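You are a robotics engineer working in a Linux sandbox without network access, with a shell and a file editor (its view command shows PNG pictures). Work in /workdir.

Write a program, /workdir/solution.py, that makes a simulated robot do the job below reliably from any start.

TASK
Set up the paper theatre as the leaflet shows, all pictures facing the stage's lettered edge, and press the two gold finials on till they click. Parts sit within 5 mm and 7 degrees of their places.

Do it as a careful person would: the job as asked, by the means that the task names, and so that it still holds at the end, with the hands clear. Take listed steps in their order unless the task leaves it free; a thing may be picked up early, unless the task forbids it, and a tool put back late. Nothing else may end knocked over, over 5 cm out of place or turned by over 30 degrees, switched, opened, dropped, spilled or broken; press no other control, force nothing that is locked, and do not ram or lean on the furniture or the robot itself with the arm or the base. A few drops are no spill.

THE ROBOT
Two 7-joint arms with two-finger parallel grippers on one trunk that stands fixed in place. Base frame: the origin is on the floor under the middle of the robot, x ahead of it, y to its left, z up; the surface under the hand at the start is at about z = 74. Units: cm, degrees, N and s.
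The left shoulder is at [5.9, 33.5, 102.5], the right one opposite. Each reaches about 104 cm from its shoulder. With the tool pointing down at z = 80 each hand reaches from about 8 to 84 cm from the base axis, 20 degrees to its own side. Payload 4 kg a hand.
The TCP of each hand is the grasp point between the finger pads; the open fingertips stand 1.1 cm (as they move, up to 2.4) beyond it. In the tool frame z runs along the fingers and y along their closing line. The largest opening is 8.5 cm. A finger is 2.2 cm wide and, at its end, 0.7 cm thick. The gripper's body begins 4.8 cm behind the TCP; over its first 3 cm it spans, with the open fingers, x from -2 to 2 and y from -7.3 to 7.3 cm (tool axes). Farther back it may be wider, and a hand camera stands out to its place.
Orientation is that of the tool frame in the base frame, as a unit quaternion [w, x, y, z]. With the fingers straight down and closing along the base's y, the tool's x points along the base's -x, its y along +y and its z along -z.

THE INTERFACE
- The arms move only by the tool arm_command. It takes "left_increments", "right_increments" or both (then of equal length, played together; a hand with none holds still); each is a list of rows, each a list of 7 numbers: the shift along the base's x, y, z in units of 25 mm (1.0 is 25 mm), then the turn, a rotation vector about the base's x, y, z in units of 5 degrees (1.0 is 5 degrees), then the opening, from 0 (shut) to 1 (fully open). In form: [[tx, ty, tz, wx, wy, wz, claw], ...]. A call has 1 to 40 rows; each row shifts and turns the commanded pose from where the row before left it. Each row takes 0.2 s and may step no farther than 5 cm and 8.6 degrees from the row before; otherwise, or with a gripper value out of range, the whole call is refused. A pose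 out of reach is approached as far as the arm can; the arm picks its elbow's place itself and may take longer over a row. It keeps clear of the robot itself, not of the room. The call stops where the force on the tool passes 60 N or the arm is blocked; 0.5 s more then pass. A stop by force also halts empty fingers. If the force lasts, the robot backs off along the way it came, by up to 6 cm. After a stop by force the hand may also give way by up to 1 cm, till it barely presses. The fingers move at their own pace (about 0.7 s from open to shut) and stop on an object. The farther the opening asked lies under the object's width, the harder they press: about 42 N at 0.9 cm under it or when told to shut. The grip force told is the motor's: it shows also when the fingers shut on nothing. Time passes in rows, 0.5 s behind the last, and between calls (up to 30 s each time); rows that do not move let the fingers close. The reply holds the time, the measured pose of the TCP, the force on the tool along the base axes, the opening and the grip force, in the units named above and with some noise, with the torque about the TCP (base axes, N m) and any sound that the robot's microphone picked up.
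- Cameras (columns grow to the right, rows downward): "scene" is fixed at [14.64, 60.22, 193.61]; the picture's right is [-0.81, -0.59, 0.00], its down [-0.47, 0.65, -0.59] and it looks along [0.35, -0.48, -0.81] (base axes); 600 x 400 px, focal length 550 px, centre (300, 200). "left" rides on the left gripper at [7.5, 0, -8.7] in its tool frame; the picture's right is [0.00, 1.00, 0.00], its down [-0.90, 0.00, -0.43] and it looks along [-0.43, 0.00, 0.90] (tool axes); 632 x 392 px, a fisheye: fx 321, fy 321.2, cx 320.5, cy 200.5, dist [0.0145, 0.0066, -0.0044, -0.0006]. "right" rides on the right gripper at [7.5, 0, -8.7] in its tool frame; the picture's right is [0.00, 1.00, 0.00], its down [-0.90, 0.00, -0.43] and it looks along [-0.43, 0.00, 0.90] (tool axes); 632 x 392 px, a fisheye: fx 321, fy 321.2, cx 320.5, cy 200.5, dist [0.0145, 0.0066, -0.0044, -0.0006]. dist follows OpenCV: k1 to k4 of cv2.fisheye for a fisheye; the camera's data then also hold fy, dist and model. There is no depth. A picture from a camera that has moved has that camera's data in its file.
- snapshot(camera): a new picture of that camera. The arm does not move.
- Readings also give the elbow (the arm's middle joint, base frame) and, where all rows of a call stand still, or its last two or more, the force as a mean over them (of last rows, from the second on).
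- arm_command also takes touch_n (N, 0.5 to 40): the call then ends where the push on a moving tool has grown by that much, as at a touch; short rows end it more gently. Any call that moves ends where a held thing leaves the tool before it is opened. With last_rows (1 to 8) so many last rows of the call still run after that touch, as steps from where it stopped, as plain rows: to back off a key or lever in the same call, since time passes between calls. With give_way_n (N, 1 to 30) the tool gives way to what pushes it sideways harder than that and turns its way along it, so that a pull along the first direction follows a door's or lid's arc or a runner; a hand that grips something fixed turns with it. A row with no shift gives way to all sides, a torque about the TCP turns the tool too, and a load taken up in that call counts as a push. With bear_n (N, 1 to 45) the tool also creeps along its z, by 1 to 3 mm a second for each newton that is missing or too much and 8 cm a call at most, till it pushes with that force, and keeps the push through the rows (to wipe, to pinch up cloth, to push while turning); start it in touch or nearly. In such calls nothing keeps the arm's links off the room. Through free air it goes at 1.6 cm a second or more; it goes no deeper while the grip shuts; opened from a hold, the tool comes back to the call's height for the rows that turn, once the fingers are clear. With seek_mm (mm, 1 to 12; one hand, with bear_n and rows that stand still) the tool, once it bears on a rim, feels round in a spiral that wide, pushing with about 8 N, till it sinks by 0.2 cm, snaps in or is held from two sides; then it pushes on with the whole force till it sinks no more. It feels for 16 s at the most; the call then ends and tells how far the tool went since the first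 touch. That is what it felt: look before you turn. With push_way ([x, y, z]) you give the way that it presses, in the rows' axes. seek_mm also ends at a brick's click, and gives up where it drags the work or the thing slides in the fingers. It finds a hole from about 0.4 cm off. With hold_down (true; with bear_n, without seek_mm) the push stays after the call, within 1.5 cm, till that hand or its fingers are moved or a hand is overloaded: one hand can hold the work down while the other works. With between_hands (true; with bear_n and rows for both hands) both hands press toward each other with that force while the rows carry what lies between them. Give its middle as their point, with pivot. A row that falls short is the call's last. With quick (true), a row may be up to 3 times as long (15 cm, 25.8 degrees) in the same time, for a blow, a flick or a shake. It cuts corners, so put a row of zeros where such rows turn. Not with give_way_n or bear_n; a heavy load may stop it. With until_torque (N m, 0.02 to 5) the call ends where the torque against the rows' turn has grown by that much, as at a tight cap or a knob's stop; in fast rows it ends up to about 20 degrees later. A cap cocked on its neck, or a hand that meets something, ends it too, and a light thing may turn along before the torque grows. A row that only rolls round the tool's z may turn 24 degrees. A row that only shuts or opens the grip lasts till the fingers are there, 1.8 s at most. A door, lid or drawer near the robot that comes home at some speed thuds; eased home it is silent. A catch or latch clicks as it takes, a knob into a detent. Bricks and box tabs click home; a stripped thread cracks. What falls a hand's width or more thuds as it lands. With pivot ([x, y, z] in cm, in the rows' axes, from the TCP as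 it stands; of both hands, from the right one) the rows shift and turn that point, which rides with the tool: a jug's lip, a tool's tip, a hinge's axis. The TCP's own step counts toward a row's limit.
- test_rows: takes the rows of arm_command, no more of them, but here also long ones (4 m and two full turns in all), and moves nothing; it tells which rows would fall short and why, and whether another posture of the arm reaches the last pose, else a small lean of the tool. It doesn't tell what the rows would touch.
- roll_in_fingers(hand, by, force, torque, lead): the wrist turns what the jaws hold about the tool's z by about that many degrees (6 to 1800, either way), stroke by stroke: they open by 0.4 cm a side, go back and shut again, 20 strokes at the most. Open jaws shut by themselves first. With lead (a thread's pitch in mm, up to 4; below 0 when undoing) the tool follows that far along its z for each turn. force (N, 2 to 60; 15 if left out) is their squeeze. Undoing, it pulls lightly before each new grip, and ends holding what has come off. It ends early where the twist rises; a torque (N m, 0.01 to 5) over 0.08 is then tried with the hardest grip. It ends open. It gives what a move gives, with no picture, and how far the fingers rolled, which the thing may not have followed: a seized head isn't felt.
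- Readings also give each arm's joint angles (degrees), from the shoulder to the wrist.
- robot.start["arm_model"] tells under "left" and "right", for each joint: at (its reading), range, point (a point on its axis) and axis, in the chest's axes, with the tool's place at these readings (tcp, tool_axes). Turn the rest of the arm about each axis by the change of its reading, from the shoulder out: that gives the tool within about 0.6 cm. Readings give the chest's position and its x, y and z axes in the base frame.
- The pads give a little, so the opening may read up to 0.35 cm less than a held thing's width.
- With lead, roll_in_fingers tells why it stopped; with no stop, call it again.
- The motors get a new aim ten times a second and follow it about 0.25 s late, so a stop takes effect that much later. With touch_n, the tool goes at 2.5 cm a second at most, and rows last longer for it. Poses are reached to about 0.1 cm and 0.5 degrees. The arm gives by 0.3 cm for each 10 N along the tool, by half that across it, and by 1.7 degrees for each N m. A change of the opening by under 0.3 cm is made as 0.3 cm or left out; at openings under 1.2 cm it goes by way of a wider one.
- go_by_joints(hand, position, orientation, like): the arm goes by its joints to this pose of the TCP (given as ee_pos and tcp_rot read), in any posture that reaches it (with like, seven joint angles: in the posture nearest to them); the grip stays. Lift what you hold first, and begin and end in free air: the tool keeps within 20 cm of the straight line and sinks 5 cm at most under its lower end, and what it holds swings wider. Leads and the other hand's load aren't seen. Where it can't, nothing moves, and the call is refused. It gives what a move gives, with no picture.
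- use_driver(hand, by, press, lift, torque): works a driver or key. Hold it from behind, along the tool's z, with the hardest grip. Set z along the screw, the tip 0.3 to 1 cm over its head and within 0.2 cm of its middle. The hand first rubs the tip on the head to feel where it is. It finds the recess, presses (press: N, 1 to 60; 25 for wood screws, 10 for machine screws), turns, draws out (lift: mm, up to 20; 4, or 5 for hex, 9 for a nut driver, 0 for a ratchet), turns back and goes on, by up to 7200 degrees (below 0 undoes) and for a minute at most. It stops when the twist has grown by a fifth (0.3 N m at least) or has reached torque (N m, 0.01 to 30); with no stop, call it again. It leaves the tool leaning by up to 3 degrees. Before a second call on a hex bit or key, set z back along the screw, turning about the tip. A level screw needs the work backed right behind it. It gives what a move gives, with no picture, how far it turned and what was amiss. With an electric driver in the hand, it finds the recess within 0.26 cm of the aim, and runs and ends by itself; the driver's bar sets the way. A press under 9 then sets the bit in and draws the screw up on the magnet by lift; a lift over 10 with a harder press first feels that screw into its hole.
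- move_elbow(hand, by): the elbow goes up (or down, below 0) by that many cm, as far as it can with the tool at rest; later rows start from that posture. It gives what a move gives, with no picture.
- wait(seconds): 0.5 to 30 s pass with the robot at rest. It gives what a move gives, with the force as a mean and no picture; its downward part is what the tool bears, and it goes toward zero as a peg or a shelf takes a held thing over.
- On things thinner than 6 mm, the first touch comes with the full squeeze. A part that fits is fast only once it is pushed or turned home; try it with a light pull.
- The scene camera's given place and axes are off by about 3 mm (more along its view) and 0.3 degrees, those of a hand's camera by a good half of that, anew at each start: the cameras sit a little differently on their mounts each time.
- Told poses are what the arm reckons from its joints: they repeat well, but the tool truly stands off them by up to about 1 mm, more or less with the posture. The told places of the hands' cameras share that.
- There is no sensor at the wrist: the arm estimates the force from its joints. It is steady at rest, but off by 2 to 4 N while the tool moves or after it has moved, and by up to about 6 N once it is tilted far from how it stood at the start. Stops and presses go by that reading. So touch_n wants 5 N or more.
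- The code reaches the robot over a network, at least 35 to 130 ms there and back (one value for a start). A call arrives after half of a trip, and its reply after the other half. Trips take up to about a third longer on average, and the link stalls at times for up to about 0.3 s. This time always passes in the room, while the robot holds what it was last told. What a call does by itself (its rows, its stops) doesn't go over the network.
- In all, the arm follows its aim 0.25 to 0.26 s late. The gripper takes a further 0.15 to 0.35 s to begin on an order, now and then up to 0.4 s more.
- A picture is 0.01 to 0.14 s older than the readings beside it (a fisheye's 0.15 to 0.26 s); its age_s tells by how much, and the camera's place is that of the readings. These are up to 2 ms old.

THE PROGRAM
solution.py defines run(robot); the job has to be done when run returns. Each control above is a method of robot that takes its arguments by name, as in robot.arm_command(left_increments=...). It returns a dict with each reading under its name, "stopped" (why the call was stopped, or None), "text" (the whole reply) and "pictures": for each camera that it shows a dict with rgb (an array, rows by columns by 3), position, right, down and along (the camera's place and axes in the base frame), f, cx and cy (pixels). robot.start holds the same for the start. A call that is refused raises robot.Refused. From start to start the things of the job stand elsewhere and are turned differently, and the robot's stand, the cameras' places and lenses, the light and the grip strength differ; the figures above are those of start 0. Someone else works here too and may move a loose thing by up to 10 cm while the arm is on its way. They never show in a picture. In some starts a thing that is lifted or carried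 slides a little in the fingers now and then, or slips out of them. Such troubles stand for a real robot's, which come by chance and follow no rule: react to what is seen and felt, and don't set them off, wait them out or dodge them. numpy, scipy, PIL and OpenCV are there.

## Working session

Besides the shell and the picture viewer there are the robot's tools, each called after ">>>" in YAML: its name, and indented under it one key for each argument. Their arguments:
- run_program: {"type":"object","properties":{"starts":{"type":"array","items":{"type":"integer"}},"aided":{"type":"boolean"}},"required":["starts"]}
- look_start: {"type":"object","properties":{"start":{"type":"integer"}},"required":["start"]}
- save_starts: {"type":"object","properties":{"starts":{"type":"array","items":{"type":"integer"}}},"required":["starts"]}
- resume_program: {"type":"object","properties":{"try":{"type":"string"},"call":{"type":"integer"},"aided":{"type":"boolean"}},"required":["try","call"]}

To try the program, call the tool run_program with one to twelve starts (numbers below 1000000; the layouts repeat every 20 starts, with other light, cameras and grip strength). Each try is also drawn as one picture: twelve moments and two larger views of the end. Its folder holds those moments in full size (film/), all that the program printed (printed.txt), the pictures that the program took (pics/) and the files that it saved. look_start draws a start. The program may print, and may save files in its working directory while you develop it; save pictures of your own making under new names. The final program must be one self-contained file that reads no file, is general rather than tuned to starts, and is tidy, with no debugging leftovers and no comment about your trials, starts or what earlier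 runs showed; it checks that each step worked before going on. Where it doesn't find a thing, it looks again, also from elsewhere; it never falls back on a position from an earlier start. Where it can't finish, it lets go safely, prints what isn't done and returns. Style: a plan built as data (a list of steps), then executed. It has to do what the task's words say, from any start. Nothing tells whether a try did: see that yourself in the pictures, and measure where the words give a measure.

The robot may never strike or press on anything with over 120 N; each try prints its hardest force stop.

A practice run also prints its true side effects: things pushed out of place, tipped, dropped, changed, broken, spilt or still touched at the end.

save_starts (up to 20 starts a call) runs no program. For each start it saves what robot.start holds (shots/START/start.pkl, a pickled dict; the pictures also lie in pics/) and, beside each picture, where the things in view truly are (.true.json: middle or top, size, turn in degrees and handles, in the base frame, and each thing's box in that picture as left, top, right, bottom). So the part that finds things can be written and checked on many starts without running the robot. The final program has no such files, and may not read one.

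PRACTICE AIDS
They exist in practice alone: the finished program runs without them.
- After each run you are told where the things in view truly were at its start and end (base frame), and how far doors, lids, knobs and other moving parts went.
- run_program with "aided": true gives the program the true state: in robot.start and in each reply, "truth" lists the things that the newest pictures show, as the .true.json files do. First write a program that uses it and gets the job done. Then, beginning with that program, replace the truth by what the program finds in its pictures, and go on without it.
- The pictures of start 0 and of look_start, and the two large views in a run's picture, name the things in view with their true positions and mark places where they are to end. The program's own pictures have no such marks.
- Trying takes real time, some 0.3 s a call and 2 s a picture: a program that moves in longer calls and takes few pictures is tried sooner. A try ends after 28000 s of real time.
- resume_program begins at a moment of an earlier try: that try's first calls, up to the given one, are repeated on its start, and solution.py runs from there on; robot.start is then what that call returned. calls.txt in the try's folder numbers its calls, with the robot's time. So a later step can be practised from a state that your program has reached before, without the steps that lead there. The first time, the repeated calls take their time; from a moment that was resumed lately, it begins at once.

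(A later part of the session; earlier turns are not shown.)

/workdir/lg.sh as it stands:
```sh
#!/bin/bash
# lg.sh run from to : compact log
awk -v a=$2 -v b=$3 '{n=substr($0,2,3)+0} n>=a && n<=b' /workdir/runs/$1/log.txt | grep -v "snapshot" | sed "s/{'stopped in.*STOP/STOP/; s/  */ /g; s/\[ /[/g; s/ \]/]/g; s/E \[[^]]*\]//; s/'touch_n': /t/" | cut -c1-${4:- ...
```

>>> run_program:
  starts: [121,131,135,136,137,138,139,140,142,143,144,145]
  aided: true

```text
start 121: the program ran to its end; ended at 887 s after 443 calls; force stops 0; side effects: none; picture: runs/027_start121/film.png
truly, at the start (base frame, cm): theatre stage middle [61.8, 0.5, 75.5], turned 12.0 degrees; sky backdrop cut-out middle [73.6, 32.2, 82.6], turned -97.0 degrees; apple tree cut-out middle [70.7, -27.5, 80.7], turned -87.0 degrees; cottage cut-out middle [64.9, 26.7, 79.5], turned -97.0 degrees; fir tree cut-out middle [66.2, 37.7, 80.8], turned -97.0 degrees; pink flower cut-out middle [62.4, -28.0, 78.9], turned -87.0 degrees; sunflower cut-out middle [59.1, 37.0, 78.9], turned -97.0 degrees; tulip cut-out middle [57.8, 26.6, 78.8], turned -97.0 degrees; toadstool cut-out middle [51.3, 30.9, 77.2], turned -97.0 degrees; snail cut-out middle [53.9, -28.5, 77.1], turned -87.0 degrees; theatre post middle [72.9, -36.4, 83.9], turned -87.0 degrees; theatre post middle [65.9, -36.8, 83.9], turned -87.0 degrees; theatre arch middle [62.8, -44.8, 79.1], turned -177.0 degrees; gold finial middle [50.8, -26.4, 76.6], turned -16.0 degrees; gold finial middle [71.8, -18.7, 75.0], turned 7.0 degrees; slotted scenery board middle [62.7, 33.6, 74.8], turned -97.0 degrees
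truly, at the end (base frame, cm): theatre stage middle [61.8, 0.5, 75.5], turned 12.0 degrees; sky backdrop cut-out middle [60.2, 8.5, 84.0], turned 12.0 degrees; apple tree cut-out middle [53.8, 3.5, 82.1], turned 12.0 degrees; cottage cut-out middle [61.0, 4.7, 80.9], turned 12.0 degrees; fir tree cut-out middle [68.1, 6.2, 82.2], turned 12.0 degrees; pink flower cut-out middle [55.1, -1.0, 80.3], turned 12.0 degrees; sunflower cut-out middle [68.5, 1.8, 80.3], turned 12.0 degrees; tulip cut-out middle [61.8, 0.6, 80.2], turned 12.0 degrees; toadstool cut-out middle [66.9, -3.2, 78.6], turned 12.0 degrees; snail cut-out middle [58.6, -4.9, 78.5], turned 11.0 degrees; theatre post middle [51.2, -9.7, 84.3], turned -70.0 degrees; theatre post middle [75.7, -4.7, 84.3], turned -149.0 degrees; theatre arch middle [63.5, -7.2, 93.9], turned 12.0 degrees; gold finial middle [51.2, -9.7, 93.9], turned -155.0 degrees; gold finial middle [75.6, -4.7, 93.9], turned -128.0 degrees; arch parts board middle [62.4, -36.5, 75.4], turned -87.0 degrees
Trouble: a move was refused: it found no way there; nothing moved.
The theatre is set up.
[442   887] END cpu 69

start 131: the program ran to its end; ended at 781 s after 417 calls; force stops 0; side effects: none; picture: runs/027_start131/film.png
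truly, at the start (base frame, cm): theatre stage middle [66.6, 2.3, 75.5], turned -91.0 degrees; sky backdrop cut-out middle [75.3, 37.2, 82.6], turned -94.0 degrees; apple tree cut-out middle [73.0, -20.8, 80.7], turned -89.0 degrees; cottage cut-out middle [66.9, 31.3, 79.5], turned -94.0 degrees; fir tree cut-out middle [67.6, 42.3, 80.8], turned -94.0 degrees; pink flower cut-out middle [64.7, -20.9, 78.9], turned -89.0 degrees; sunflower cut-out middle [60.5, 41.3, 78.9], turned -94.0 degrees; tulip cut-out middle [59.8, 30.8, 78.8], turned -94.0 degrees; toadstool cut-out middle [53.1, 34.8, 77.2], turned -94.0 degrees; snail cut-out middle [56.2, -21.1, 77.1], turned -89.0 degrees; theatre post middle [74.8, -29.8, 83.9], turned -89.0 degrees; theatre post middle [67.8, -29.9, 83.9], turned -89.0 degrees; theatre arch middle [64.4, -37.7, 79.1], turned -179.0 degrees; gold finial middle [69.3, -18.6, 76.6], turned 75.0 degrees; gold finial middle [61.6, -21.5, 76.6], turned 42.0 degrees; slotted scenery board middle [64.3, 38.0, 74.8], turned -94.0 degrees
truly, at the end (base frame, cm): theatre stage middle [66.6, 2.3, 75.5], turned -91.0 degrees; sky backdrop cut-out middle [74.7, 2.2, 84.0], turned -91.0 degrees; apple tree cut-out middle [71.3, 9.4, 82.1], turned -91.0 degrees; cottage cut-out middle [70.9, 2.3, 80.9], turned -91.0 degrees; fir tree cut-out middle [70.8, -5.0, 82.2], turned -91.0 degrees; pink flower cut-out middle [66.6, 9.1, 80.3], turned -91.0 degrees; sunflower cut-out middle [66.6, -4.5, 80.3], turned -91.0 degrees; tulip cut-out middle [66.5, 2.3, 80.2], turned -91.0 degrees; toadstool cut-out middle [61.9, -1.9, 78.6], turned -91.0 degrees; snail cut-out middle [62.0, 6.6, 78.5], turned -91.0 degrees; theatre post middle [58.9, 14.9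, 84.3], turned -71.0 degrees; theatre post middle [58.6, -10.1, 84.3], turned -51.0 degrees; theatre arch middle [58.8, 2.4, 93.9], turned -91.0 degrees; gold finial middle [58.6, -10.1, 93.9], turned -28.0 degrees; gold finial middle [58.9, 14.9, 93.9], turned -133.0 degrees; slotted scenery board middle [64.5, 38.0, 74.8], turned -94.0 degrees
Trouble: the first finial has moved.
The theatre is set up.
[417   781] END cpu 53

start 135: the program ran to its end; ended at 1090 s after 421 calls; force stops 0; side effects: none; picture: runs/027_start135/film.png
truly, at the start (base frame, cm): theatre stage middle [63.2, -6.1, 75.5], turned -171.0 degrees; sky backdrop cut-out middle [75.1, 24.3, 82.6], turned -94.0 degrees; apple tree cut-out middle [73.9, -29.5, 80.7], turned -89.0 degrees; cottage cut-out middle [66.7, 18.4, 79.5], turned -94.0 degrees; fir tree cut-out middle [67.4, 29.4, 80.8], turned -94.0 degrees; pink flower cut-out middle [65.6, -29.7, 78.9], turned -89.0 degrees; sunflower cut-out middle [60.3, 28.4, 78.9], turned -94.0 degrees; tulip cut-out middle [59.6, 17.9, 78.8], turned -94.0 degrees; toadstool cut-out middle [52.9, 21.9, 77.2], turned -94.0 degrees; snail cut-out middle [57.1, -29.8, 77.1], turned -89.0 degrees; theatre post middle [75.7, -38.5, 83.9], turned -89.0 degrees; theatre post middle [68.7, -38.6, 83.9], turned -89.0 degrees; theatre arch middle [65.3, -46.5, 79.1], turned -179.0 degrees; gold finial middle [79.2, -37.7, 76.6], turned -106.0 degrees; gold finial middle [51.8, -37.4, 76.6], turned -10.0 degrees; slotted scenery board middle [64.1, 25.1, 74.8], turned -94.0 degrees
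truly, at the end (base frame, cm): theatre stage middle [62.7, -4.7, 75.5], turned -176.0 degrees; sky backdrop cut-out middle [63.4, -13.2, 84.0], turned -176.0 degrees; apple tree cut-out middle [70.2, -8.8, 82.1], turned -176.0 degrees; cottage cut-out middle [63.1, -9.0, 80.9], turned -176.0 degrees; fir tree cut-out middle [55.9, -9.6, 82.2], turned -176.0 degrees; pink flower cut-out middle [69.5, -4.1, 80.3], turned -176.0 degrees; sunflower cut-out middle [56.0, -5.3, 80.3], turned -176.0 degrees; tulip cut-out middle [62.7, -4.6, 80.2], turned -176.0 degrees; toadstool cut-out middle [58.1, -0.4, 78.6], turned -176.0 degrees; snail cut-out middle [66.5, 0.2, 78.5], turned -175.0 degrees; theatre post middle [43.8, -29.7, 74.7], turned -21.0 degrees; theatre post middle [49.6, 2.1, 84.3], turned -75.0 degrees; theatre arch middle [65.3, -46.5, 79.1], turned -179.0 degrees; gold finial middle [79.2, -37.7, 76.6], turned -107.0 degrees; gold finial middle [51.8, -37.4, 76.6], turned -10.0 degrees; arch parts board middle [65.2, -38.2, 75.4], turned -89.0 degrees
Trouble: the fir tree isn't seen in its place.
Trouble: the stage isn't where it was seen.
Trouble: a move was refused: it found no way there; nothing moved.
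Trouble: the stage and the two boards aren't all to be seen.
Trouble: the stage and the two boards aren't all to be seen.
Trouble: the stage and the two boards aren't all to be seen.
Trouble: the stage and the two boards aren't all to be seen.
Trouble: the stage and the two boards aren't all to be seen.
Not done: set the second post; see how the posts lean; set the arch; press the first finial on; press the second finial on; check the theatre.
[420  1090] END cpu 374

start 136: the program ran to its end; ended at 910 s after 473 calls; force stops 0; side effects: none; picture: runs/027_start136/film.png
truly, at the start (base frame, cm): theatre stage middle [61.0, -2.3, 75.5], turned -88.0 degrees; sky backdrop cut-out middle [72.7, 33.1, 82.6], turned -91.0 degrees; apple tree cut-out middle [69.3, -25.1, 80.7], turned -80.0 degrees; cottage cut-out middle [64.6, 26.8, 79.5], turned -91.0 degrees; fir tree cut-out middle [64.8, 37.8, 80.8], turned -91.0 degrees; pink flower cut-out middle [61.1, -26.5, 78.9], turned -80.0 degrees; sunflower cut-out middle [57.8, 36.4, 78.9], turned -91.0 degrees; tulip cut-out middle [57.6, 25.9, 78.8], turned -91.0 degrees; toadstool cut-out middle [50.7, 29.5, 77.2], turned -91.0 degrees; snail cut-out middle [52.8, -27.9, 77.1], turned -80.0 degrees; theatre post middle [72.5, -33.7, 83.9], turned -80.0 degrees; theatre post middle [65.6, -34.8, 83.9], turned -80.0 degrees; theatre arch middle [63.5, -43.1, 79.1], turned -170.0 degrees; gold finial middle [64.5, -23.2, 76.6], turned 77.0 degrees; gold finial middle [49.2, -24.6, 76.6], turned 157.0 degrees; arch parts board middle [62.1, -34.9, 75.4], turned -80.0 degrees
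truly, at the end (base frame, cm): theatre stage middle [61.1, -2.3, 75.5], turned -88.0 degrees; sky backdrop cut-out middle [68.8, -2.0, 84.0], turned -88.0 degrees; apple tree cut-out middle [65.4, 5.0, 82.1], turned -88.0 degrees; cottage cut-out middle [65.4, -2.1, 80.9], turned -88.0 degrees; fir tree cut-out middle [65.6, -9.4, 82.2], turned -88.0 degrees; pink flower cut-out middle [60.6, 4.5, 80.3], turned -88.0 degrees; sunflower cut-out middle [61.2, -9.1, 80.3], turned -88.0 degrees; tulip cut-out middle [61.0, -2.2, 80.2], turned -88.0 degrees; toadstool cut-out middle [56.6, -6.7, 78.6], turned -88.0 degrees; snail cut-out middle [56.3, 1.7, 78.5], turned -88.0 degrees; theatre post middle [52.8, 9.9, 84.3], turned -11.0 degrees; theatre post middle [53.6, -15.1, 84.3], turned -48.0 degrees; theatre arch middle [53.2, -2.6, 93.9], turned -88.0 degrees; gold finial middle [52.8, 9.9, 93.9], turned 12.0 degrees; gold finial middle [53.6, -15.1, 93.9], turned 76.0 degrees; slotted scenery board middle [61.7, 33.3, 74.8], turned -91.0 degrees
Trouble: the toadstool slipped out of the fingers.
Trouble: the second finial isn't where it was seen.
The theatre is set up.
[473   910] END cpu 65

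start 137: the program ran to its end; ended at 1022 s after 539 calls; force stops 0; side effects: none; picture: runs/027_start137/film.png
truly, at the start (base frame, cm): theatre stage middle [63.8, 1.8, 75.5], turned -6.0 degrees; sky backdrop cut-out middle [75.1, 30.8, 82.6], turned -92.0 degrees; apple tree cut-out middle [68.9, -22.8, 80.7], turned -79.0 degrees; cottage cut-out middle [66.9, 24.6, 79.5], turned -92.0 degrees; fir tree cut-out middle [67.2, 35.6, 80.8], turned -92.0 degrees; pink flower cut-out middle [60.8, -24.4, 78.9], turned -79.0 degrees; sunflower cut-out middle [60.2, 34.3, 78.9], turned -92.0 degrees; tulip cut-out middle [59.9, 23.8, 78.8], turned -92.0 degrees; toadstool cut-out middle [53.0, 27.4, 77.2], turned -92.0 degrees; snail cut-out middle [52.4, -26.0, 77.1], turned -79.0 degrees; theatre post middle [72.3, -31.3, 83.9], turned -79.0 degrees; theatre post middle [65.4, -32.7, 83.9], turned -79.0 degrees; theatre arch middle [63.5, -41.0, 79.1], turned -169.0 degrees; gold finial middle [66.3, -24.5, 76.6], turned 169.0 degrees; arch parts board middle [61.9, -32.8, 75.4], turned -79.0 degrees; slotted scenery board middle [64.1, 31.1, 74.8], turned -92.0 degrees
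truly, at the end (base frame, cm): theatre stage middle [63.8, 1.8, 75.5], turned -6.0 degrees; sky backdrop cut-out middle [64.7, 10.3, 84.0], turned -6.0 degrees; apple tree cut-out middle [57.1, 7.2, 82.1], turned -6.0 degrees; cottage cut-out middle [64.2, 5.9, 80.9], turned -6.0 degrees; fir tree cut-out middle [71.4, 5.4, 82.2], turned -6.0 degrees; pink flower cut-out middle [57.0, 2.3, 80.3], turned -6.0 degrees; sunflower cut-out middle [70.6, 1.3, 80.3], turned -6.0 degrees; tulip cut-out middle [63.8, 1.8, 80.2], turned -6.0 degrees; toadstool cut-out middle [67.4, -3.2, 78.6], turned -6.0 degrees; snail cut-out middle [59.2, -2.3, 78.5], turned -6.0 degrees; theatre post middle [50.5, -4.7, 84.3], turned 2.0 degrees; theatre post middle [75.4, -7.3, 84.3], turned -152.0 degrees; theatre arch middle [63.0, -6.0, 93.9], turned -6.0 degrees; gold finial middle [75.4, -7.3, 93.9], turned -171.0 degrees; gold finial middle [50.5, -4.7, 93.9], turned -71.0 degrees; arch parts board middle [61.9, -32.8, 75.4], turned -79.0 degrees
Trouble: the pink flower isn't seen in its place.
The theatre is set up.
[539  1022] END cpu 66

start 138: the program ran to its end; ended at 898 s after 458 calls; force stops 0; side effects: none; picture: runs/027_start138/film.png
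truly, at the start (base frame, cm): theatre stage middle [55.4, -2.8, 75.5], turned -16.0 degrees; sky backdrop cut-out middle [72.5, 32.0, 82.6], turned -82.0 degrees; apple tree cut-out middle [74.2, -24.1, 80.7], turned -90.0 degrees; cottage cut-out middle [65.5, 24.4, 79.5], turned -82.0 degrees; fir tree cut-out middle [64.0, 35.3, 80.8], turned -82.0 degrees; pink flower cut-out middle [65.8, -24.0, 78.9], turned -90.0 degrees; sunflower cut-out middle [57.2, 32.9, 78.9], turned -82.0 degrees; tulip cut-out middle [58.7, 22.5, 78.8], turned -82.0 degrees; toadstool cut-out middle [51.3, 25.0, 77.2], turned -82.0 degrees; snail cut-out middle [57.3, -24.0, 77.1], turned -90.0 degrees; theatre post middle [75.8, -33.1, 83.9], turned -90.0 degrees; theatre post middle [68.8, -33.1, 83.9], turned -90.0 degrees; theatre arch middle [65.3, -40.8, 79.1], turned 180.0 degrees; gold finial middle [47.0, -29.0, 75.0], turned 125.0 degrees; gold finial middle [56.6, -29.6, 76.6], turned -170.0 degrees; slotted scenery board middle [61.6, 30.5, 74.8], turned -82.0 degrees
truly, at the end (base frame, cm): theatre stage middle [55.4, -2.8, 75.5], turned -16.0 degrees; sky backdrop cut-out middle [57.8, 5.0, 84.0], turned -16.0 degrees; apple tree cut-out middle [49.6, 3.1, 82.1], turned -16.0 degrees; cottage cut-out middle [56.6, 1.1, 80.9], turned -16.0 degrees; fir tree cut-out middle [63.6, -0.7, 82.2], turned -16.0 degrees; pink flower cut-out middle [48.8, -1.0, 80.3], turned -17.0 degrees; sunflower cut-out middle [62.0, -4.8, 80.3], turned -16.0 degrees; tulip cut-out middle [55.5, -2.9, 80.2], turned -16.0 degrees; toadstool cut-out middle [58.2, -8.5, 78.6], turned -16.0 degrees; snail cut-out middle [50.1, -6.1, 78.5], turned -16.0 degrees; theatre post middle [41.2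, -6.9, 84.3], turned -18.0 degrees; theatre post middle [65.2, -13.9, 84.3], turned -55.0 degrees; theatre arch middle [53.2, -10.3, 93.9], turned -16.0 degrees; gold finial middle [41.2, -6.9, 93.9], turned -174.0 degrees; gold finial middle [65.2, -13.9, 93.9], turned -165.0 degrees; slotted scenery board middle [61.7, 30.5, 74.8], turned -82.0 degrees
Trouble: the peg for the first finial isn't to be seen.
The theatre is set up.
[458   898] END cpu 72

start 139: the program ran to its end; ended at 718 s after 409 calls; force stops 0; side effects: none; picture: runs/027_start139/film.png
truly, at the start (base frame, cm): theatre stage middle [62.2, -2.4, 75.5], turned -96.0 degrees; sky backdrop cut-out middle [74.1, 30.7, 82.6], turned -95.0 degrees; apple tree cut-out middle [75.6, -28.7, 80.7], turned -89.0 degrees; cottage cut-out middle [65.5, 25.0, 79.5], turned -95.0 degrees; fir tree cut-out middle [66.6, 35.9, 80.8], turned -95.0 degrees; pink flower cut-out middle [67.3, -28.9, 78.9], turned -89.0 degrees; sunflower cut-out middle [59.5, 35.1, 78.9], turned -95.0 degrees; tulip cut-out middle [58.5, 24.7, 78.8], turned -95.0 degrees; toadstool cut-out middle [51.8, 28.8, 77.2], turned -95.0 degrees; snail cut-out middle [58.8, -29.2, 77.1], turned -89.0 degrees; theatre post middle [77.5, -37.7, 83.9], turned -89.0 degrees; theatre post middle [70.5, -37.9, 83.9], turned -89.0 degrees; theatre arch middle [67.2, -45.7, 79.1], turned -179.0 degrees; gold finial middle [55.4, -28.8, 76.6], turned -47.0 degrees; gold finial middle [66.8, -38.5, 76.6], turned -179.0 degrees; arch parts board middle [67.0, -37.4, 75.4], turned -89.0 degrees
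truly, at the end (base frame, cm): theatre stage middle [62.1, -2.4, 75.5], turned -96.0 degrees; sky backdrop cut-out middle [70.6, -3.2, 84.0], turned -96.0 degrees; apple tree cut-out middle [67.4, 4.3, 82.1], turned -96.0 degrees; cottage cut-out middle [66.3, -2.7, 80.9], turned -96.0 degrees; fir tree cut-out middle [65.8, -10.0, 82.2], turned -96.0 degrees; pink flower cut-out middle [62.8, 4.4, 80.3], turned -96.0 degrees; sunflower cut-out middle [61.4, -9.2, 80.3], turned -96.0 degrees; tulip cut-out middle [62.1, -2.3, 80.2], turned -96.0 degrees; toadstool cut-out middle [57.1, -6.1, 78.6], turned -95.0 degrees; snail cut-out middle [57.9, 2.3, 78.5], turned -96.0 degrees; theatre post middle [55.5, 10.8, 84.3], turned -15.0 degrees; theatre post middle [53.1, -14.1, 84.3], turned -37.0 degrees; theatre arch middle [54.4, -1.7, 93.9], turned -95.0 degrees; gold finial middle [55.5, 10.8, 93.9], turned -122.0 degrees; gold finial middle [53.1, -14.1, 93.9], turned -80.0 degrees; slotted scenery board middle [63.3, 31.7, 74.8], turned -95.0 degrees
The theatre is set up.
[409   718] END cpu 47

start 140: the program ran to its end; ended at 978 s after 490 calls; force stops 0; side effects: none; picture: runs/027_start140/film.png
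truly, at the start (base frame, cm): theatre stage middle [62.5, -2.3, 75.5], turned 176.0 degrees; sky backdrop cut-out middle [72.8, 27.1, 82.6], turned -86.0 degrees; apple tree cut-out middle [73.6, -29.8, 80.7], turned -109.0 degrees; cottage cut-out middle [65.3, 20.0, 79.5], turned -86.0 degrees; fir tree cut-out middle [64.5, 30.9, 80.8], turned -86.0 degrees; pink flower cut-out middle [65.8, -27.0, 78.9], turned -109.0 degrees; sunflower cut-out middle [57.6, 28.9, 78.9], turned -86.0 degrees; tulip cut-out middle [58.4, 18.4, 78.8], turned -86.0 degrees; toadstool cut-out middle [51.2, 21.4, 77.2], turned -86.0 degrees; snail cut-out middle [57.8, -24.2, 77.1], turned -109.0 degrees; theatre post middle [72.2, -38.8, 83.9], turned -109.0 degrees; theatre post middle [65.6, -36.5, 83.9], turned -109.0 degrees; theatre arch middle [59.7, -42.7, 79.1], turned 161.0 degrees; gold finial middle [78.1, -31.7, 76.6], turned -38.0 degrees; gold finial middle [66.3, -52.6, 75.2], turned -74.0 degrees; slotted scenery board middle [61.8, 26.2, 74.8], turned -86.0 degrees
truly, at the end (base frame, cm): theatre stage middle [62.5, -2.3, 75.5], turned 176.0 degrees; sky backdrop cut-out middle [61.9, -10.4, 84.0], turned 176.0 degrees; apple tree cut-out middle [69.4, -7.3, 82.1], turned 176.0 degrees; cottage cut-out middle [62.2, -6.6, 80.9], turned 176.0 degrees; fir tree cut-out middle [55.1, -5.9, 82.2], turned 176.0 degrees; pink flower cut-out middle [69.2, -2.6, 80.3], turned 177.0 degrees; sunflower cut-out middle [55.7, -1.9, 80.3], turned 176.0 degrees; tulip cut-out middle [62.4, -2.2, 80.2], turned 176.0 degrees; toadstool cut-out middle [58.6, 2.6, 78.6], turned 176.0 degrees; snail cut-out middle [66.9, 2.1, 78.5], turned 176.0 degrees; theatre post middle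 [75.4, 4.8, 84.3], turned -83.0 degrees; theatre post middle [50.5, 6.4, 84.3], turned -44.0 degrees; theatre arch middle [63.0, 5.5, 93.9], turned 176.0 degrees; gold finial middle [50.5, 6.4, 93.9], turned 130.0 degrees; gold finial middle [75.5, 4.8, 93.9], turned -63.0 degrees; arch parts board middle [62.4, -34.8, 75.4], turned -109.0 degrees
Trouble: the first finial isn't where it was seen.
The theatre is set up.
[490   978] END cpu 76

start 142: the program ran to its end; ended at 1007 s after 461 calls; force stops 0; side effects: none; picture: runs/027_start142/film.png
truly, at the start (base frame, cm): theatre stage middle [62.3, -3.3, 75.5], turned 13.0 degrees; sky backdrop cut-out middle [74.0, 28.2, 82.6], turned -83.0 degrees; apple tree cut-out middle [70.1, -27.0, 80.7], turned -91.0 degrees; cottage cut-out middle [66.8, 20.8, 79.5], turned -83.0 degrees; fir tree cut-out middle [65.5, 31.7, 80.8], turned -83.0 degrees; pink flower cut-out middle [61.8, -26.9, 78.9], turned -91.0 degrees; sunflower cut-out middle [58.7, 29.4, 78.9], turned -83.0 degrees; tulip cut-out middle [60.0, 19.0, 78.8], turned -83.0 degrees; toadstool cut-out middle [52.6, 21.6, 77.2], turned -83.0 degrees; snail cut-out middle [53.3, -26.8, 77.1], turned -91.0 degrees; theatre post middle [71.6, -36.1, 83.9], turned -91.0 degrees; theatre post middle [64.6, -36.0, 83.9], turned -91.0 degrees; theatre arch middle [61.0, -43.7, 79.1], turned 179.0 degrees; gold finial middle [49.8, -37.2, 76.6], turned 46.0 degrees; gold finial middle [65.1, -24.6, 76.6], turned -16.0 degrees; slotted scenery board middle [63.0, 26.9, 74.8], turned -83.0 degrees
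truly, at the end (base frame, cm): theatre stage middle [62.3, -3.3, 75.5], turned 13.0 degrees; sky backdrop cut-out middle [60.5, 4.6, 84.0], turned 13.0 degrees; apple tree cut-out middle [54.2, -0.5, 82.1], turned 13.0 degrees; cottage cut-out middle [61.4, 0.9, 80.9], turned 13.0 degrees; fir tree cut-out middle [68.3, 2.6, 82.2], turned 14.0 degrees; pink flower cut-out middle [55.7, -4.8, 80.3], turned 13.0 degrees; sunflower cut-out middle [69.0, -1.8, 80.3], turned 13.0 degrees; tulip cut-out middle [62.4, -3.4, 80.2], turned 13.0 degrees; toadstool cut-out middle [67.5, -6.9, 78.6], turned 14.0 degrees; snail cut-out middle [59.3, -8.8, 78.5], turned 14.0 degrees; theatre post middle [52.0, -13.9, 84.3], turned -66.0 degrees; theatre post middle [76.3, -8.1, 84.3], turned -86.0 degrees; theatre arch middle [64.1, -11.0, 93.9], turned 13.0 degrees; gold finial middle [52.0, -13.9, 93.9], turned -142.0 degrees; gold finial middle [76.3, -8.1, 93.9], turned -158.0 degrees; arch parts board middle [61.1, -35.4, 75.4], turned -91.0 degrees
Trouble: the peg for the second finial isn't to be seen.
The theatre is set up.
[461  1007] END cpu 65

start 143: the program ran to its end; ended at 1095 s after 594 calls; force stops 0; side effects: none; picture: runs/027_start143/film.png
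truly, at the start (base frame, cm): theatre stage middle [56.0, -0.8, 75.5], turned -153.0 degrees; sky backdrop cut-out middle [75.2, 31.9, 82.6], turned -88.0 degrees; apple tree cut-out middle [74.1, -24.0, 80.7], turned -90.0 degrees; cottage cut-out middle [67.4, 25.1, 79.5], turned -88.0 degrees; fir tree cut-out middle [67.0, 36.1, 80.8], turned -88.0 degrees; pink flower cut-out middle [65.8, -24.0, 78.9], turned -90.0 degrees; sunflower cut-out middle [60.1, 34.4, 78.9], turned -88.0 degrees; tulip cut-out middle [60.4, 23.9, 78.8], turned -88.0 degrees; toadstool cut-out middle [53.3, 27.2, 77.2], turned -88.0 degrees; snail cut-out middle [57.3, -24.0, 77.1], turned -90.0 degrees; theatre post middle [75.8, -33.0, 83.9], turned -90.0 degrees; theatre post middle [68.8, -33.0, 83.9], turned -90.0 degrees; theatre arch middle [65.3, -40.8, 79.1], turned 180.0 degrees; gold finial middle [50.9, -22.2, 76.6], turned 152.0 degrees; gold finial middle [57.0, -34.9, 76.6], turned 64.0 degrees; arch parts board middle [65.3, -32.5, 75.4], turned -90.0 degrees
truly, at the end (base frame, cm): theatre stage middle [56.0, -0.8, 75.5], turned -153.0 degrees; sky backdrop cut-out middle [59.9, -8.4, 84.0], turned -153.0 degrees; apple tree cut-out middle [64.5, -1.7, 82.1], turned -153.0 degrees; cottage cut-out middle [58.0, -4.7, 80.9], turned -153.0 degrees; fir tree cut-out middle [51.5, -8.0, 82.2], turned -153.0 degrees; pink flower cut-out middle [62.0, 2.3, 80.3], turned -153.0 degrees; sunflower cut-out middle [50.0, -4.0, 80.3], turned -153.0 degrees; tulip cut-out middle [56.0, -0.8, 80.2], turned -153.0 degrees; toadstool cut-out middle [50.1, 1.4, 78.6], turned -153.0 degrees; snail cut-out middle [57.6, 5.2, 78.5], turned -153.0 degrees; theatre post middle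 [63.5, 11.9, 84.3], turned -55.0 degrees; theatre post middle [41.3, 0.4, 84.3], turned -119.0 degrees; theatre arch middle [52.4, 6.2, 93.9], turned -153.0 degrees; gold finial middle [63.5, 11.9, 93.9], turned -162.0 degrees; gold finial middle [41.2, 0.5, 93.9], turned -47.0 degrees; slotted scenery board middle [64.2, 31.5, 74.8], turned -88.0 degrees
The theatre is set up.
[594  1095] END cpu 75

start 144: the program ran to its end; ended at 1095 s after 524 calls; force stops 0; side effects: none; picture: runs/027_start144/film.png
truly, at the start (base frame, cm): theatre stage middle [62.8, 3.2, 75.5], turned 162.0 degrees; sky backdrop cut-out middle [75.4, 35.9, 82.6], turned -90.0 degrees; apple tree cut-out middle [66.4, -21.6, 80.7], turned -100.0 degrees; cottage cut-out middle [67.4, 29.4, 79.5], turned -90.0 degrees; fir tree cut-out middle [67.4, 40.4, 80.8], turned -90.0 degrees; pink flower cut-out middle [58.2, -20.2, 78.9], turned -100.0 degrees; sunflower cut-out middle [60.4, 39.0, 78.9], turned -90.0 degrees; tulip cut-out middle [60.4, 28.5, 78.8], turned -90.0 degrees; toadstool cut-out middle [53.4, 32.0, 77.2], turned -90.0 degrees; snail cut-out middle [49.8, -18.7, 77.1], turned -100.0 degrees; theatre post middle [66.5, -30.8, 83.9], turned -100.0 degrees; theatre post middle [59.6, -29.6, 83.9], turned -100.0 degrees; theatre arch middle [54.7, -36.6, 79.1], turned 170.0 degrees; gold finial middle [52.2, -39.6, 76.6], turned 147.0 degrees; gold finial middle [62.0, -22.2, 76.6], turned 7.0 degrees; arch parts board middle [56.2, -28.4, 75.4], turned -100.0 degrees
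truly, at the end (base frame, cm): theatre stage middle [62.8, 3.2, 75.5], turned 162.0 degrees; sky backdrop cut-out middle [60.4, -4.2, 84.0], turned 162.0 degrees; apple tree cut-out middle [68.2, -3.2, 82.1], turned 162.0 degrees; cottage cut-out middle [61.4, -1.1, 80.9], turned 162.0 degrees; fir tree cut-out middle [54.6, 1.3, 82.2], turned 162.0 degrees; pink flower cut-out middle [69.2, 1.1, 80.3], turned 162.0 degrees; sunflower cut-out middle [56.3, 5.2, 80.3], turned 162.0 degrees; tulip cut-out middle [62.8, 3.2, 80.2], turned 161.0 degrees; toadstool cut-out middle [60.2, 8.9, 78.6], turned 162.0 degrees; snail cut-out middle [68.2, 6.3, 78.5], turned 162.0 degrees; theatre post middle [77.1, 6.7, 84.3], turned -98.0 degrees; theatre post middle [53.4, 14.6, 84.3], turned -99.0 degrees; theatre arch middle [65.3, 10.6, 93.9], turned 162.0 degrees; gold finial middle [77.1, 6.7, 93.9], turned -115.0 degrees; gold finial middle [53.4, 14.6, 93.9], turned -48.0 degrees; arch parts board middle [56.2, -28.4, 75.4], turned -100.0 degrees
Trouble: the sunflower slipped out of the fingers.
The theatre is set up.
[524  1095] END cpu 91

start 145: the program ran to its end; ended at 1284 s after 608 calls; force stops 0; side effects: none; picture: runs/027_start145/film.png
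truly, at the start (base frame, cm): theatre stage middle [55.3, -0.9, 75.5], turned 18.0 degrees; sky backdrop cut-out middle [74.5, 30.7, 82.6], turned -90.0 degrees; apple tree cut-out middle [74.6, -25.8, 80.7], turned -93.0 degrees; cottage cut-out middle [66.5, 24.2, 79.5], turned -90.0 degrees; fir tree cut-out middle [66.5, 35.2, 80.8], turned -90.0 degrees; pink flower cut-out middle [66.3, -25.3, 78.9], turned -93.0 degrees; sunflower cut-out middle [59.5, 33.6, 78.9], turned -90.0 degrees; tulip cut-out middle [59.6, 23.1, 78.8], turned -90.0 degrees; toadstool cut-out middle [52.5, 26.6, 77.2], turned -90.0 degrees; snail cut-out middle [57.8, -24.9, 77.1], turned -93.0 degrees; theatre post middle [75.8, -34.9, 83.9], turned -93.0 degrees; theatre post middle [68.8, -34.5, 83.9], turned -93.0 degrees; theatre arch middle [64.9, -42.1, 79.1], turned 177.0 degrees; gold finial middle [71.5, -28.1, 76.6], turned -44.0 degrees; gold finial middle [61.4, -34.9, 76.6], turned -135.0 degrees; slotted scenery board middle [63.5, 30.7, 74.8], turned -90.0 degrees
truly, at the end (base frame, cm): theatre stage middle [55.3, -0.9, 75.5], turned 18.0 degrees; sky backdrop cut-out middle [52.9, 6.9, 84.0], turned 18.0 degrees; apple tree cut-out middle [47.1, 1.0, 82.1], turned 18.0 degrees; cottage cut-out middle [54.0, 3.3, 80.9], turned 18.0 degrees; fir tree cut-out middle [60.9, 5.4, 82.2], turned 18.0 degrees; pink flower cut-out middle [48.8, -3.0, 80.3], turned 18.0 degrees; sunflower cut-out middle [61.8, 1.1, 80.3], turned 18.0 degrees; tulip cut-out middle [55.3, -1.0, 80.2], turned 18.0 degrees; toadstool cut-out middle [60.7, -4.1, 78.6], turned 18.0 degrees; snail cut-out middle [52.7, -6.6, 78.5], turned 18.0 degrees; theatre post middle [45.7, -12.2,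 84.3], turned -42.0 degrees; theatre post middle [69.6, -4.7, 84.3], turned -63.0 degrees; theatre arch middle [57.7, -8.5, 93.9], turned 18.0 degrees; gold finial middle [71.5, -28.1, 76.6], turned -44.0 degrees; gold finial middle [32.1, -28.0, 75.3], turned -3.0 degrees; slotted scenery board middle [63.6, 30.7, 74.8], turned -89.0 degrees
Trouble: the backdrop won't go into its place.
Trouble: the backdrop won't go into its place.
Trouble: a move was refused: it found no way there; nothing moved.
Trouble: the right hand has no free way.
Trouble: the right hand has no free way.
Trouble: the right hand has no free way.
Trouble: the right hand has no free way.
Trouble: the right hand has no free way.
Not done: press the first finial on; press the second finial on; check the theatre.
[607  1284] END cpu 71
```

```bash
cd /workdir; grep -h "REFUSED" runs/027_*/log.txt | sed 's/\(\.[0-9][0-9]\)[0-9]*/\1/g' | cut -c1-220; for r in 135 145 121; do echo == $r; grep "TROUBLE\|REFUSED" runs/027_start$r/log.txt | grep -v "can't get a view" | cut -c1-80; done; ./lg.sh 027_start135 52 80 150 | grep -v gold_b
```

```text
[159   318] REFUSED go_by_joints {'hand': 'left', 'position': [67.69, 1.61, 104.51], 'orientation': [0.25, -0.09, 0.96, 0.02], 'like': [33.91, 39.68, -5.53, 56.98, 28.45, 65.48, 122.87]}
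[361   793] REFUSED go_by_joints {'hand': 'right', 'position': [57.84, 3.97, 118.0], 'orientation': [0.34, 0.12, 0.92, -0.04], 'like': [50.88, 31.85, -3.39, 52.25, 39.80, 81.36, 109.73]}
[599  1248] REFUSED go_by_joints {'hand': 'right', 'position': [33.48, -28.01, 94.50], 'orientation': [-2.35e-06, -0.00, 0.99, 7.54e-05], 'like': [-6.31, 4.61, -17.39, 122.77, 1.72, 52.83, 167.96]}
== 135
[ 90   179] TROUBLE the fir tree isn't seen in its place
[163   406] TROUBLE the stage isn't where it was seen
[361   793] REFUSED go_by_joints {'hand': 'right', 'position': [57.8482704339645
[361   793] TROUBLE a move was refused: it found no way there; nothing moved
[372   847] TROUBLE the stage and the two boards aren't all to be seen
[382   898] TROUBLE the stage and the two boards aren't all to be seen
[392   949] TROUBLE the stage and the two boards aren't all to be seen
[402   999] TROUBLE the stage and the two boards aren't all to be seen
[412  1049] TROUBLE the stage and the two boards aren't all to be seen
== 145
[212   450] TROUBLE the backdrop won't go into its place
[307   672] TROUBLE the backdrop won't go into its place
[599  1248] REFUSED go_by_joints {'hand': 'right', 'position': [33.4873628961550
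[599  1248] TROUBLE a move was refused: it found no way there; nothing moved
[599  1248] TROUBLE the right hand has no free way
[599  1248] TROUBLE the right hand has no free way
[599  1248] TROUBLE the right hand has no free way
[599  1248] TROUBLE the right hand has no free way
[599  1248] TROUBLE the right hand has no free way
== 121
[159   318] REFUSED go_by_joints {'hand': 'left', 'position': [67.69174478618768
[159   318] TROUBLE a move was refused: it found no way there; nothing moved
[52 120] arm_ l 18 {t12} [63.69 -10.59 84.71 -170.99 -9.58 -0.28] F [-0.7 1.7 1.1] op 0.27 33.3  STOP stopped in row 7 (left hand): the force on the t
[53 122] arm_ l 2 [63.66 -10.54 85.89 -171.01 -9.67 -0.05] F [-0.3 0.5 0.2] op 0.27 33.0  
[54 123] arm_ l 4 [63.7 -10.78 85.13 -170.93 -9.65 0.31] F [0.8 -0.2 0.2] op 0.27 33.0  
[55 124] arm_ l 1 [63.77 -10.62 85.19 -170.94 -9.64 0.42] F [0.9 0.2 0.6] op 0.27 33.4  
[56 125] arm_ l 7 {t8} [63.76 -10.65 84.72 -170.93 -9.65 0.31] F [0.9 0.8 1.7] op 0.27 32.5  STOP stopped in row 6 (left hand): the force on the tool 
[57 128] arm_ l 18 {t12} [63.75 -10.65 84.72 -170.93 -9.65 0.31] F [0.6 0.8 1.6] op 0.27 32.6  STOP stopped in row 8 (left hand): the force on the too
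[58 128] arm_ l 2 [63.74 -10.66 85.87 -170.94 -9.75 0.43] F [0.7 0.7 -0.3] op 0.27 32.6  
[59 130] arm_ l 4 [63.58 -10.29 85.15 -171. -9.57 -0.17] F [0.4 1.3 0.3] op 0.27 32.6  
[60 131] arm_ l 1 [63.71 -10.34 85.02 -171. -9.57 -0.17] F [0.4 1.3 0.1] op 0.27 33.1  
[61 133] arm_ l 7 {t8} [63.67 -10.44 84.33 -171. -9.46 -0.18] F [0.7 0.8 0.] op 0.27 32.7  STOP stopped in row 7 (left hand): the force on the tool ch
[62 136] arm_ l 18 {t12} [63.69 -10.41 83.52 -171. -9.57 -0.17] F [0.2 -0.3 1.5] op 0.27 32.5  STOP stopped in row 12 (left hand): the force on the to
[63 137] arm_ l 1 [63.7 -10.39 83.5 -171. -9.57 -0.17] F [1.1 -0.5 0.7] op 1.48 0.0  
[64 141] arm_ l 14 [54.52 0.39 88.81 -171.05 -0.12 -0.11] F [0.3 0.4 0.9] op 1.48 0.1  
[66 142] fit track slab share 0.61 n 210 moved [-0.02 -0.02 0.] [0. 0. -0.13] at [63.16 -6.2 77.] -171.0 
[66 142] fit measure cottage share 0.80 n 138 moved [-0.02 0.02 -0.01] [-3.53 -0.12 -0.03] at [63.85 -10.51 75.79] -171.0 [(66, [63.9, -10.6, 80.9], -
[66 142] STEP 4 set_part left fir tree cpu 7
[67 146] arm_ l 12 [55.32 22.65 88.07 -93.89 -0.33 0.15] F [0.6 0.6 0.8] op 1.48 0.0  
[69 147] fit track slab share 0.86 n 373 moved [-0.01 -0.03 0.] [0. 0. 0.06] at [64.12 25. 75.6] -94.0 
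[69 147] fit measure fir tree share 0.88 n 142 moved [0.01 -0.01 0.] [-0.23 -0.22 0.02] at [67.42 29.27 74.4] -94.0 [(69, [67.4, 29.4, 80.8], -94.0, 0
[70 150] arm_ l 10 [67.48 29.36 88.56 -93.89 0.17 -0.16] F [0.6 1. 1.3] op 1.48 0.0  
[72 151] fit check_unmoved slab share 0.80 n 183 moved [0. 0.07 0.] [0. 0. 0.] at [64.19 24.99 75.6] -94.0 
[73 153] arm_ l 4 {t12} [67.46 29.29 84.43 -93.89 0.25 -0.07] F [0. -0.4 2.] op 1.48 0.2  
[74 155] arm_ l 1 [67.47 29.26 84.39 -93.97 0.26 -0.4] F [0.3 0.1 1.6] op 0.27 33.0  
[75 156] arm_ l 3 [67.45 29.25 86.47 -93.97 0.26 -0.4] F [0.1 0.5 0.6] op 0.27 32.8  
[76 160] arm_ l 17 [56.75 -11.57 88.03 -171.05 0.12 0.11] F [1.4 0.5 0.3] op 0.3 32.6  
[78 161] fit track slab share 0.88 n 163 moved [-0.02 0. 0.] [0. 0. 0.02] at [63.18 -6.2 77.] -171.0 
[79 162] arm_ l 4 [56.76 -11.62 87.44 -171.05 0.13 0.22] F [1.1 0.4 0.1] op 0.3 32.2  
[80 164] arm_ l 7 {t8} [56.74 -11.62 86.93 -171.05 0.12 0.11] F [0.8 0.7 0.9] op 0.3 33.3  STOP stopped in row 6 (left hand): the force on the tool ch
```

```bash
cd /workdir; grep -h "mount" runs/027_start135/log.txt | cut -c1-170; ./lg.sh 027_start135 43 52 130; ./lg.sh 027_start135 81 90 170;  grep "fit track slab" runs/027_start135/log.txt | sed 's/  */ /g' | awk '{print $1,$2,$(NF-3),$(NF-2),$(NF-1),$NF}' | sed -n '8,22p' | tr '\n' ';'
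```

```text
[ 23    58] mount [ 0.1   0.11  0.2   0.14 -0.18 -0.15] share 0.92 n 1109 [63.11 -6.   77.  ] -171.01 [(23, [63.2, -6.1, 75.5], -171.0, 0)]
[ 36    95] mount [ 0.06  0.17  0.38 -0.   -0.02 -0.08] share 0.94 n 1132 [63.15 -6.19 77.  ] -170.93 [(36, [63.2, -6.1, 75.5], -171.0, 0)]
[43 105] fit check_unmoved slab share 0.53 n 107 moved [-0.02 0.1 0.] [0. 0. 0.] at [64.25 24.99 75.6] -94.0 
[44 108] arm_ l 4 {t12} [66.74 18.14 82.12 -93.99 -9.63 -0.91] F [0.6 0.9 1.1] op 1.52 0.0  
[45 109] arm_ l 1 [66.75 18.14 82.14 -93.99 -9.63 -0.91] F [0.7 1. 1.2] op 0.27 32.6  
[46 110] arm_ l 3 [66.74 18.18 84.17 -94. -9.71 -0.83] F [0.7 0.4 0.6] op 0.27 33.0  
[47 114] arm_ l 16 [63.7 -10.51 85.65 -170.91 -10.12 0.11] F [0.2 1.2 1.1] op 0.27 33.2  
[49 115] fit track slab share 0.88 n 184 moved [0.02 0.03 0.] [0. 0. 0.04] at [63.14 -6.22 77.] -170.9 
[50 117] arm_ l 4 [63.68 -10.55 85.18 -170.92 -9.54 0.18] F [-0.3 1.2 0.4] op 0.27 33.3  
[51 118] arm_ l 7 {t8} [63.71 -10.59 84.73 -170.92 -9.54 0.18] F [-0.1 1.5 1.2] op 0.27 32.1  STOP stopped in row 6 (left hand): t
[52 120] arm_ l 18 {t12} [63.69 -10.59 84.71 -170.99 -9.58 -0.28] F [-0.7 1.7 1.1] op 0.27 33.3  STOP stopped in row 7 (left hand)
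[81 166] arm_ l 18 {t12} [56.73 -11.61 86.67 -171.05 0.11 -0.12] F [-0.7 2.4 1.4] op 0.3 32.8  STOP stopped in row 8 (left hand): the force on the tool changed by as much
[82 167] arm_ l 2 [56.69 -11.72 88.18 -171.05 0.13 0.22] F [-0.6 0.9 -0.3] op 0.3 33.5  
[83 169] arm_ l 4 [56.8 -11.84 87.33 -171.05 0.13 0.22] F [0.1 0.6 0.5] op 0.3 33.1  
[84 170] arm_ l 7 {t8} [56.77 -11.83 86.94 -171.05 0.13 0.22] F [-0.1 0.8 0.7] op 0.3 33.0  STOP stopped in row 6 (left hand): the force on the tool changed by as much as
[85 172] arm_ l 18 {t12} [56.76 -11.87 86.94 -171.05 0.12 0.11] F [-0.5 1.6 1.2] op 0.3 33.0  STOP stopped in row 7 (left hand): the force on the tool changed by as much 
[86 173] arm_ l 2 [56.77 -11.83 88.24 -171.05 0.13 0.22] F [-0.1 0.7 -0.5] op 0.3 32.6  
[87 175] arm_ l 4 [56.71 -11.4 87.45 -171.05 -0.24 -0.1] F [0.6 0.9 0.2] op 0.3 32.9  
[88 176] arm_ l 1 [56.7 -11.4 87.42 -171.05 -0.24 -0.1] F [0.3 1.1 0.1] op 0.3 32.5  
[89 178] arm_ l 7 {t8} [56.63 -11.46 85.73 -171.05 -0.22 0.13] F [0.3 -1.1 1.6] op 0.27 33.2  
[90 179] arm_ l 1 [56.65 -11.41 85.7 -171.05 -0.14 -0.33] F [0.4 0.9 0.5] op 1.48 0.1  
[90 179] TROUBLE the left hand can't get a view of the fir tree
[90 179] TROUBLE the left hand can't get a view of the fir tree
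[90 179] TROUBLE the left hand can't get a view of the fir tree
[90 179] TROUBLE the left hand can't get a view of the fir tree
[90 179] TROUBLE the left hand can't get a view of the fir tree
[90 179] TROUBLE the fir tree isn't seen in its place
[140 345] -4.65 77. ] -175.8;[145 360] 25. 75.6 ] -93.9;[156 385] -4.82 77. ] -175.6;[163 406] -4.91 77. ] -176.1;[177 454] -5.29 77. ] -175.3;[181 462] 25.03 75.6 ] -93.9;[192 478] -4.83 77. ] -175.8;[208 500] -4.84 77. ] -175.7;[211 509] 25.04 75.6 ] -94.0;[220 524] -4.79 77. ] -175.8;[228 538] -4.83 77. ] -175.4;[233 548] -38.09 75.6 ] -89.1;[244 573] -4.72 77. ] -175.6;[250 582] -4.72 77. ] -175.8;[254 595] 25.06 75.6 ] -93.8;
```

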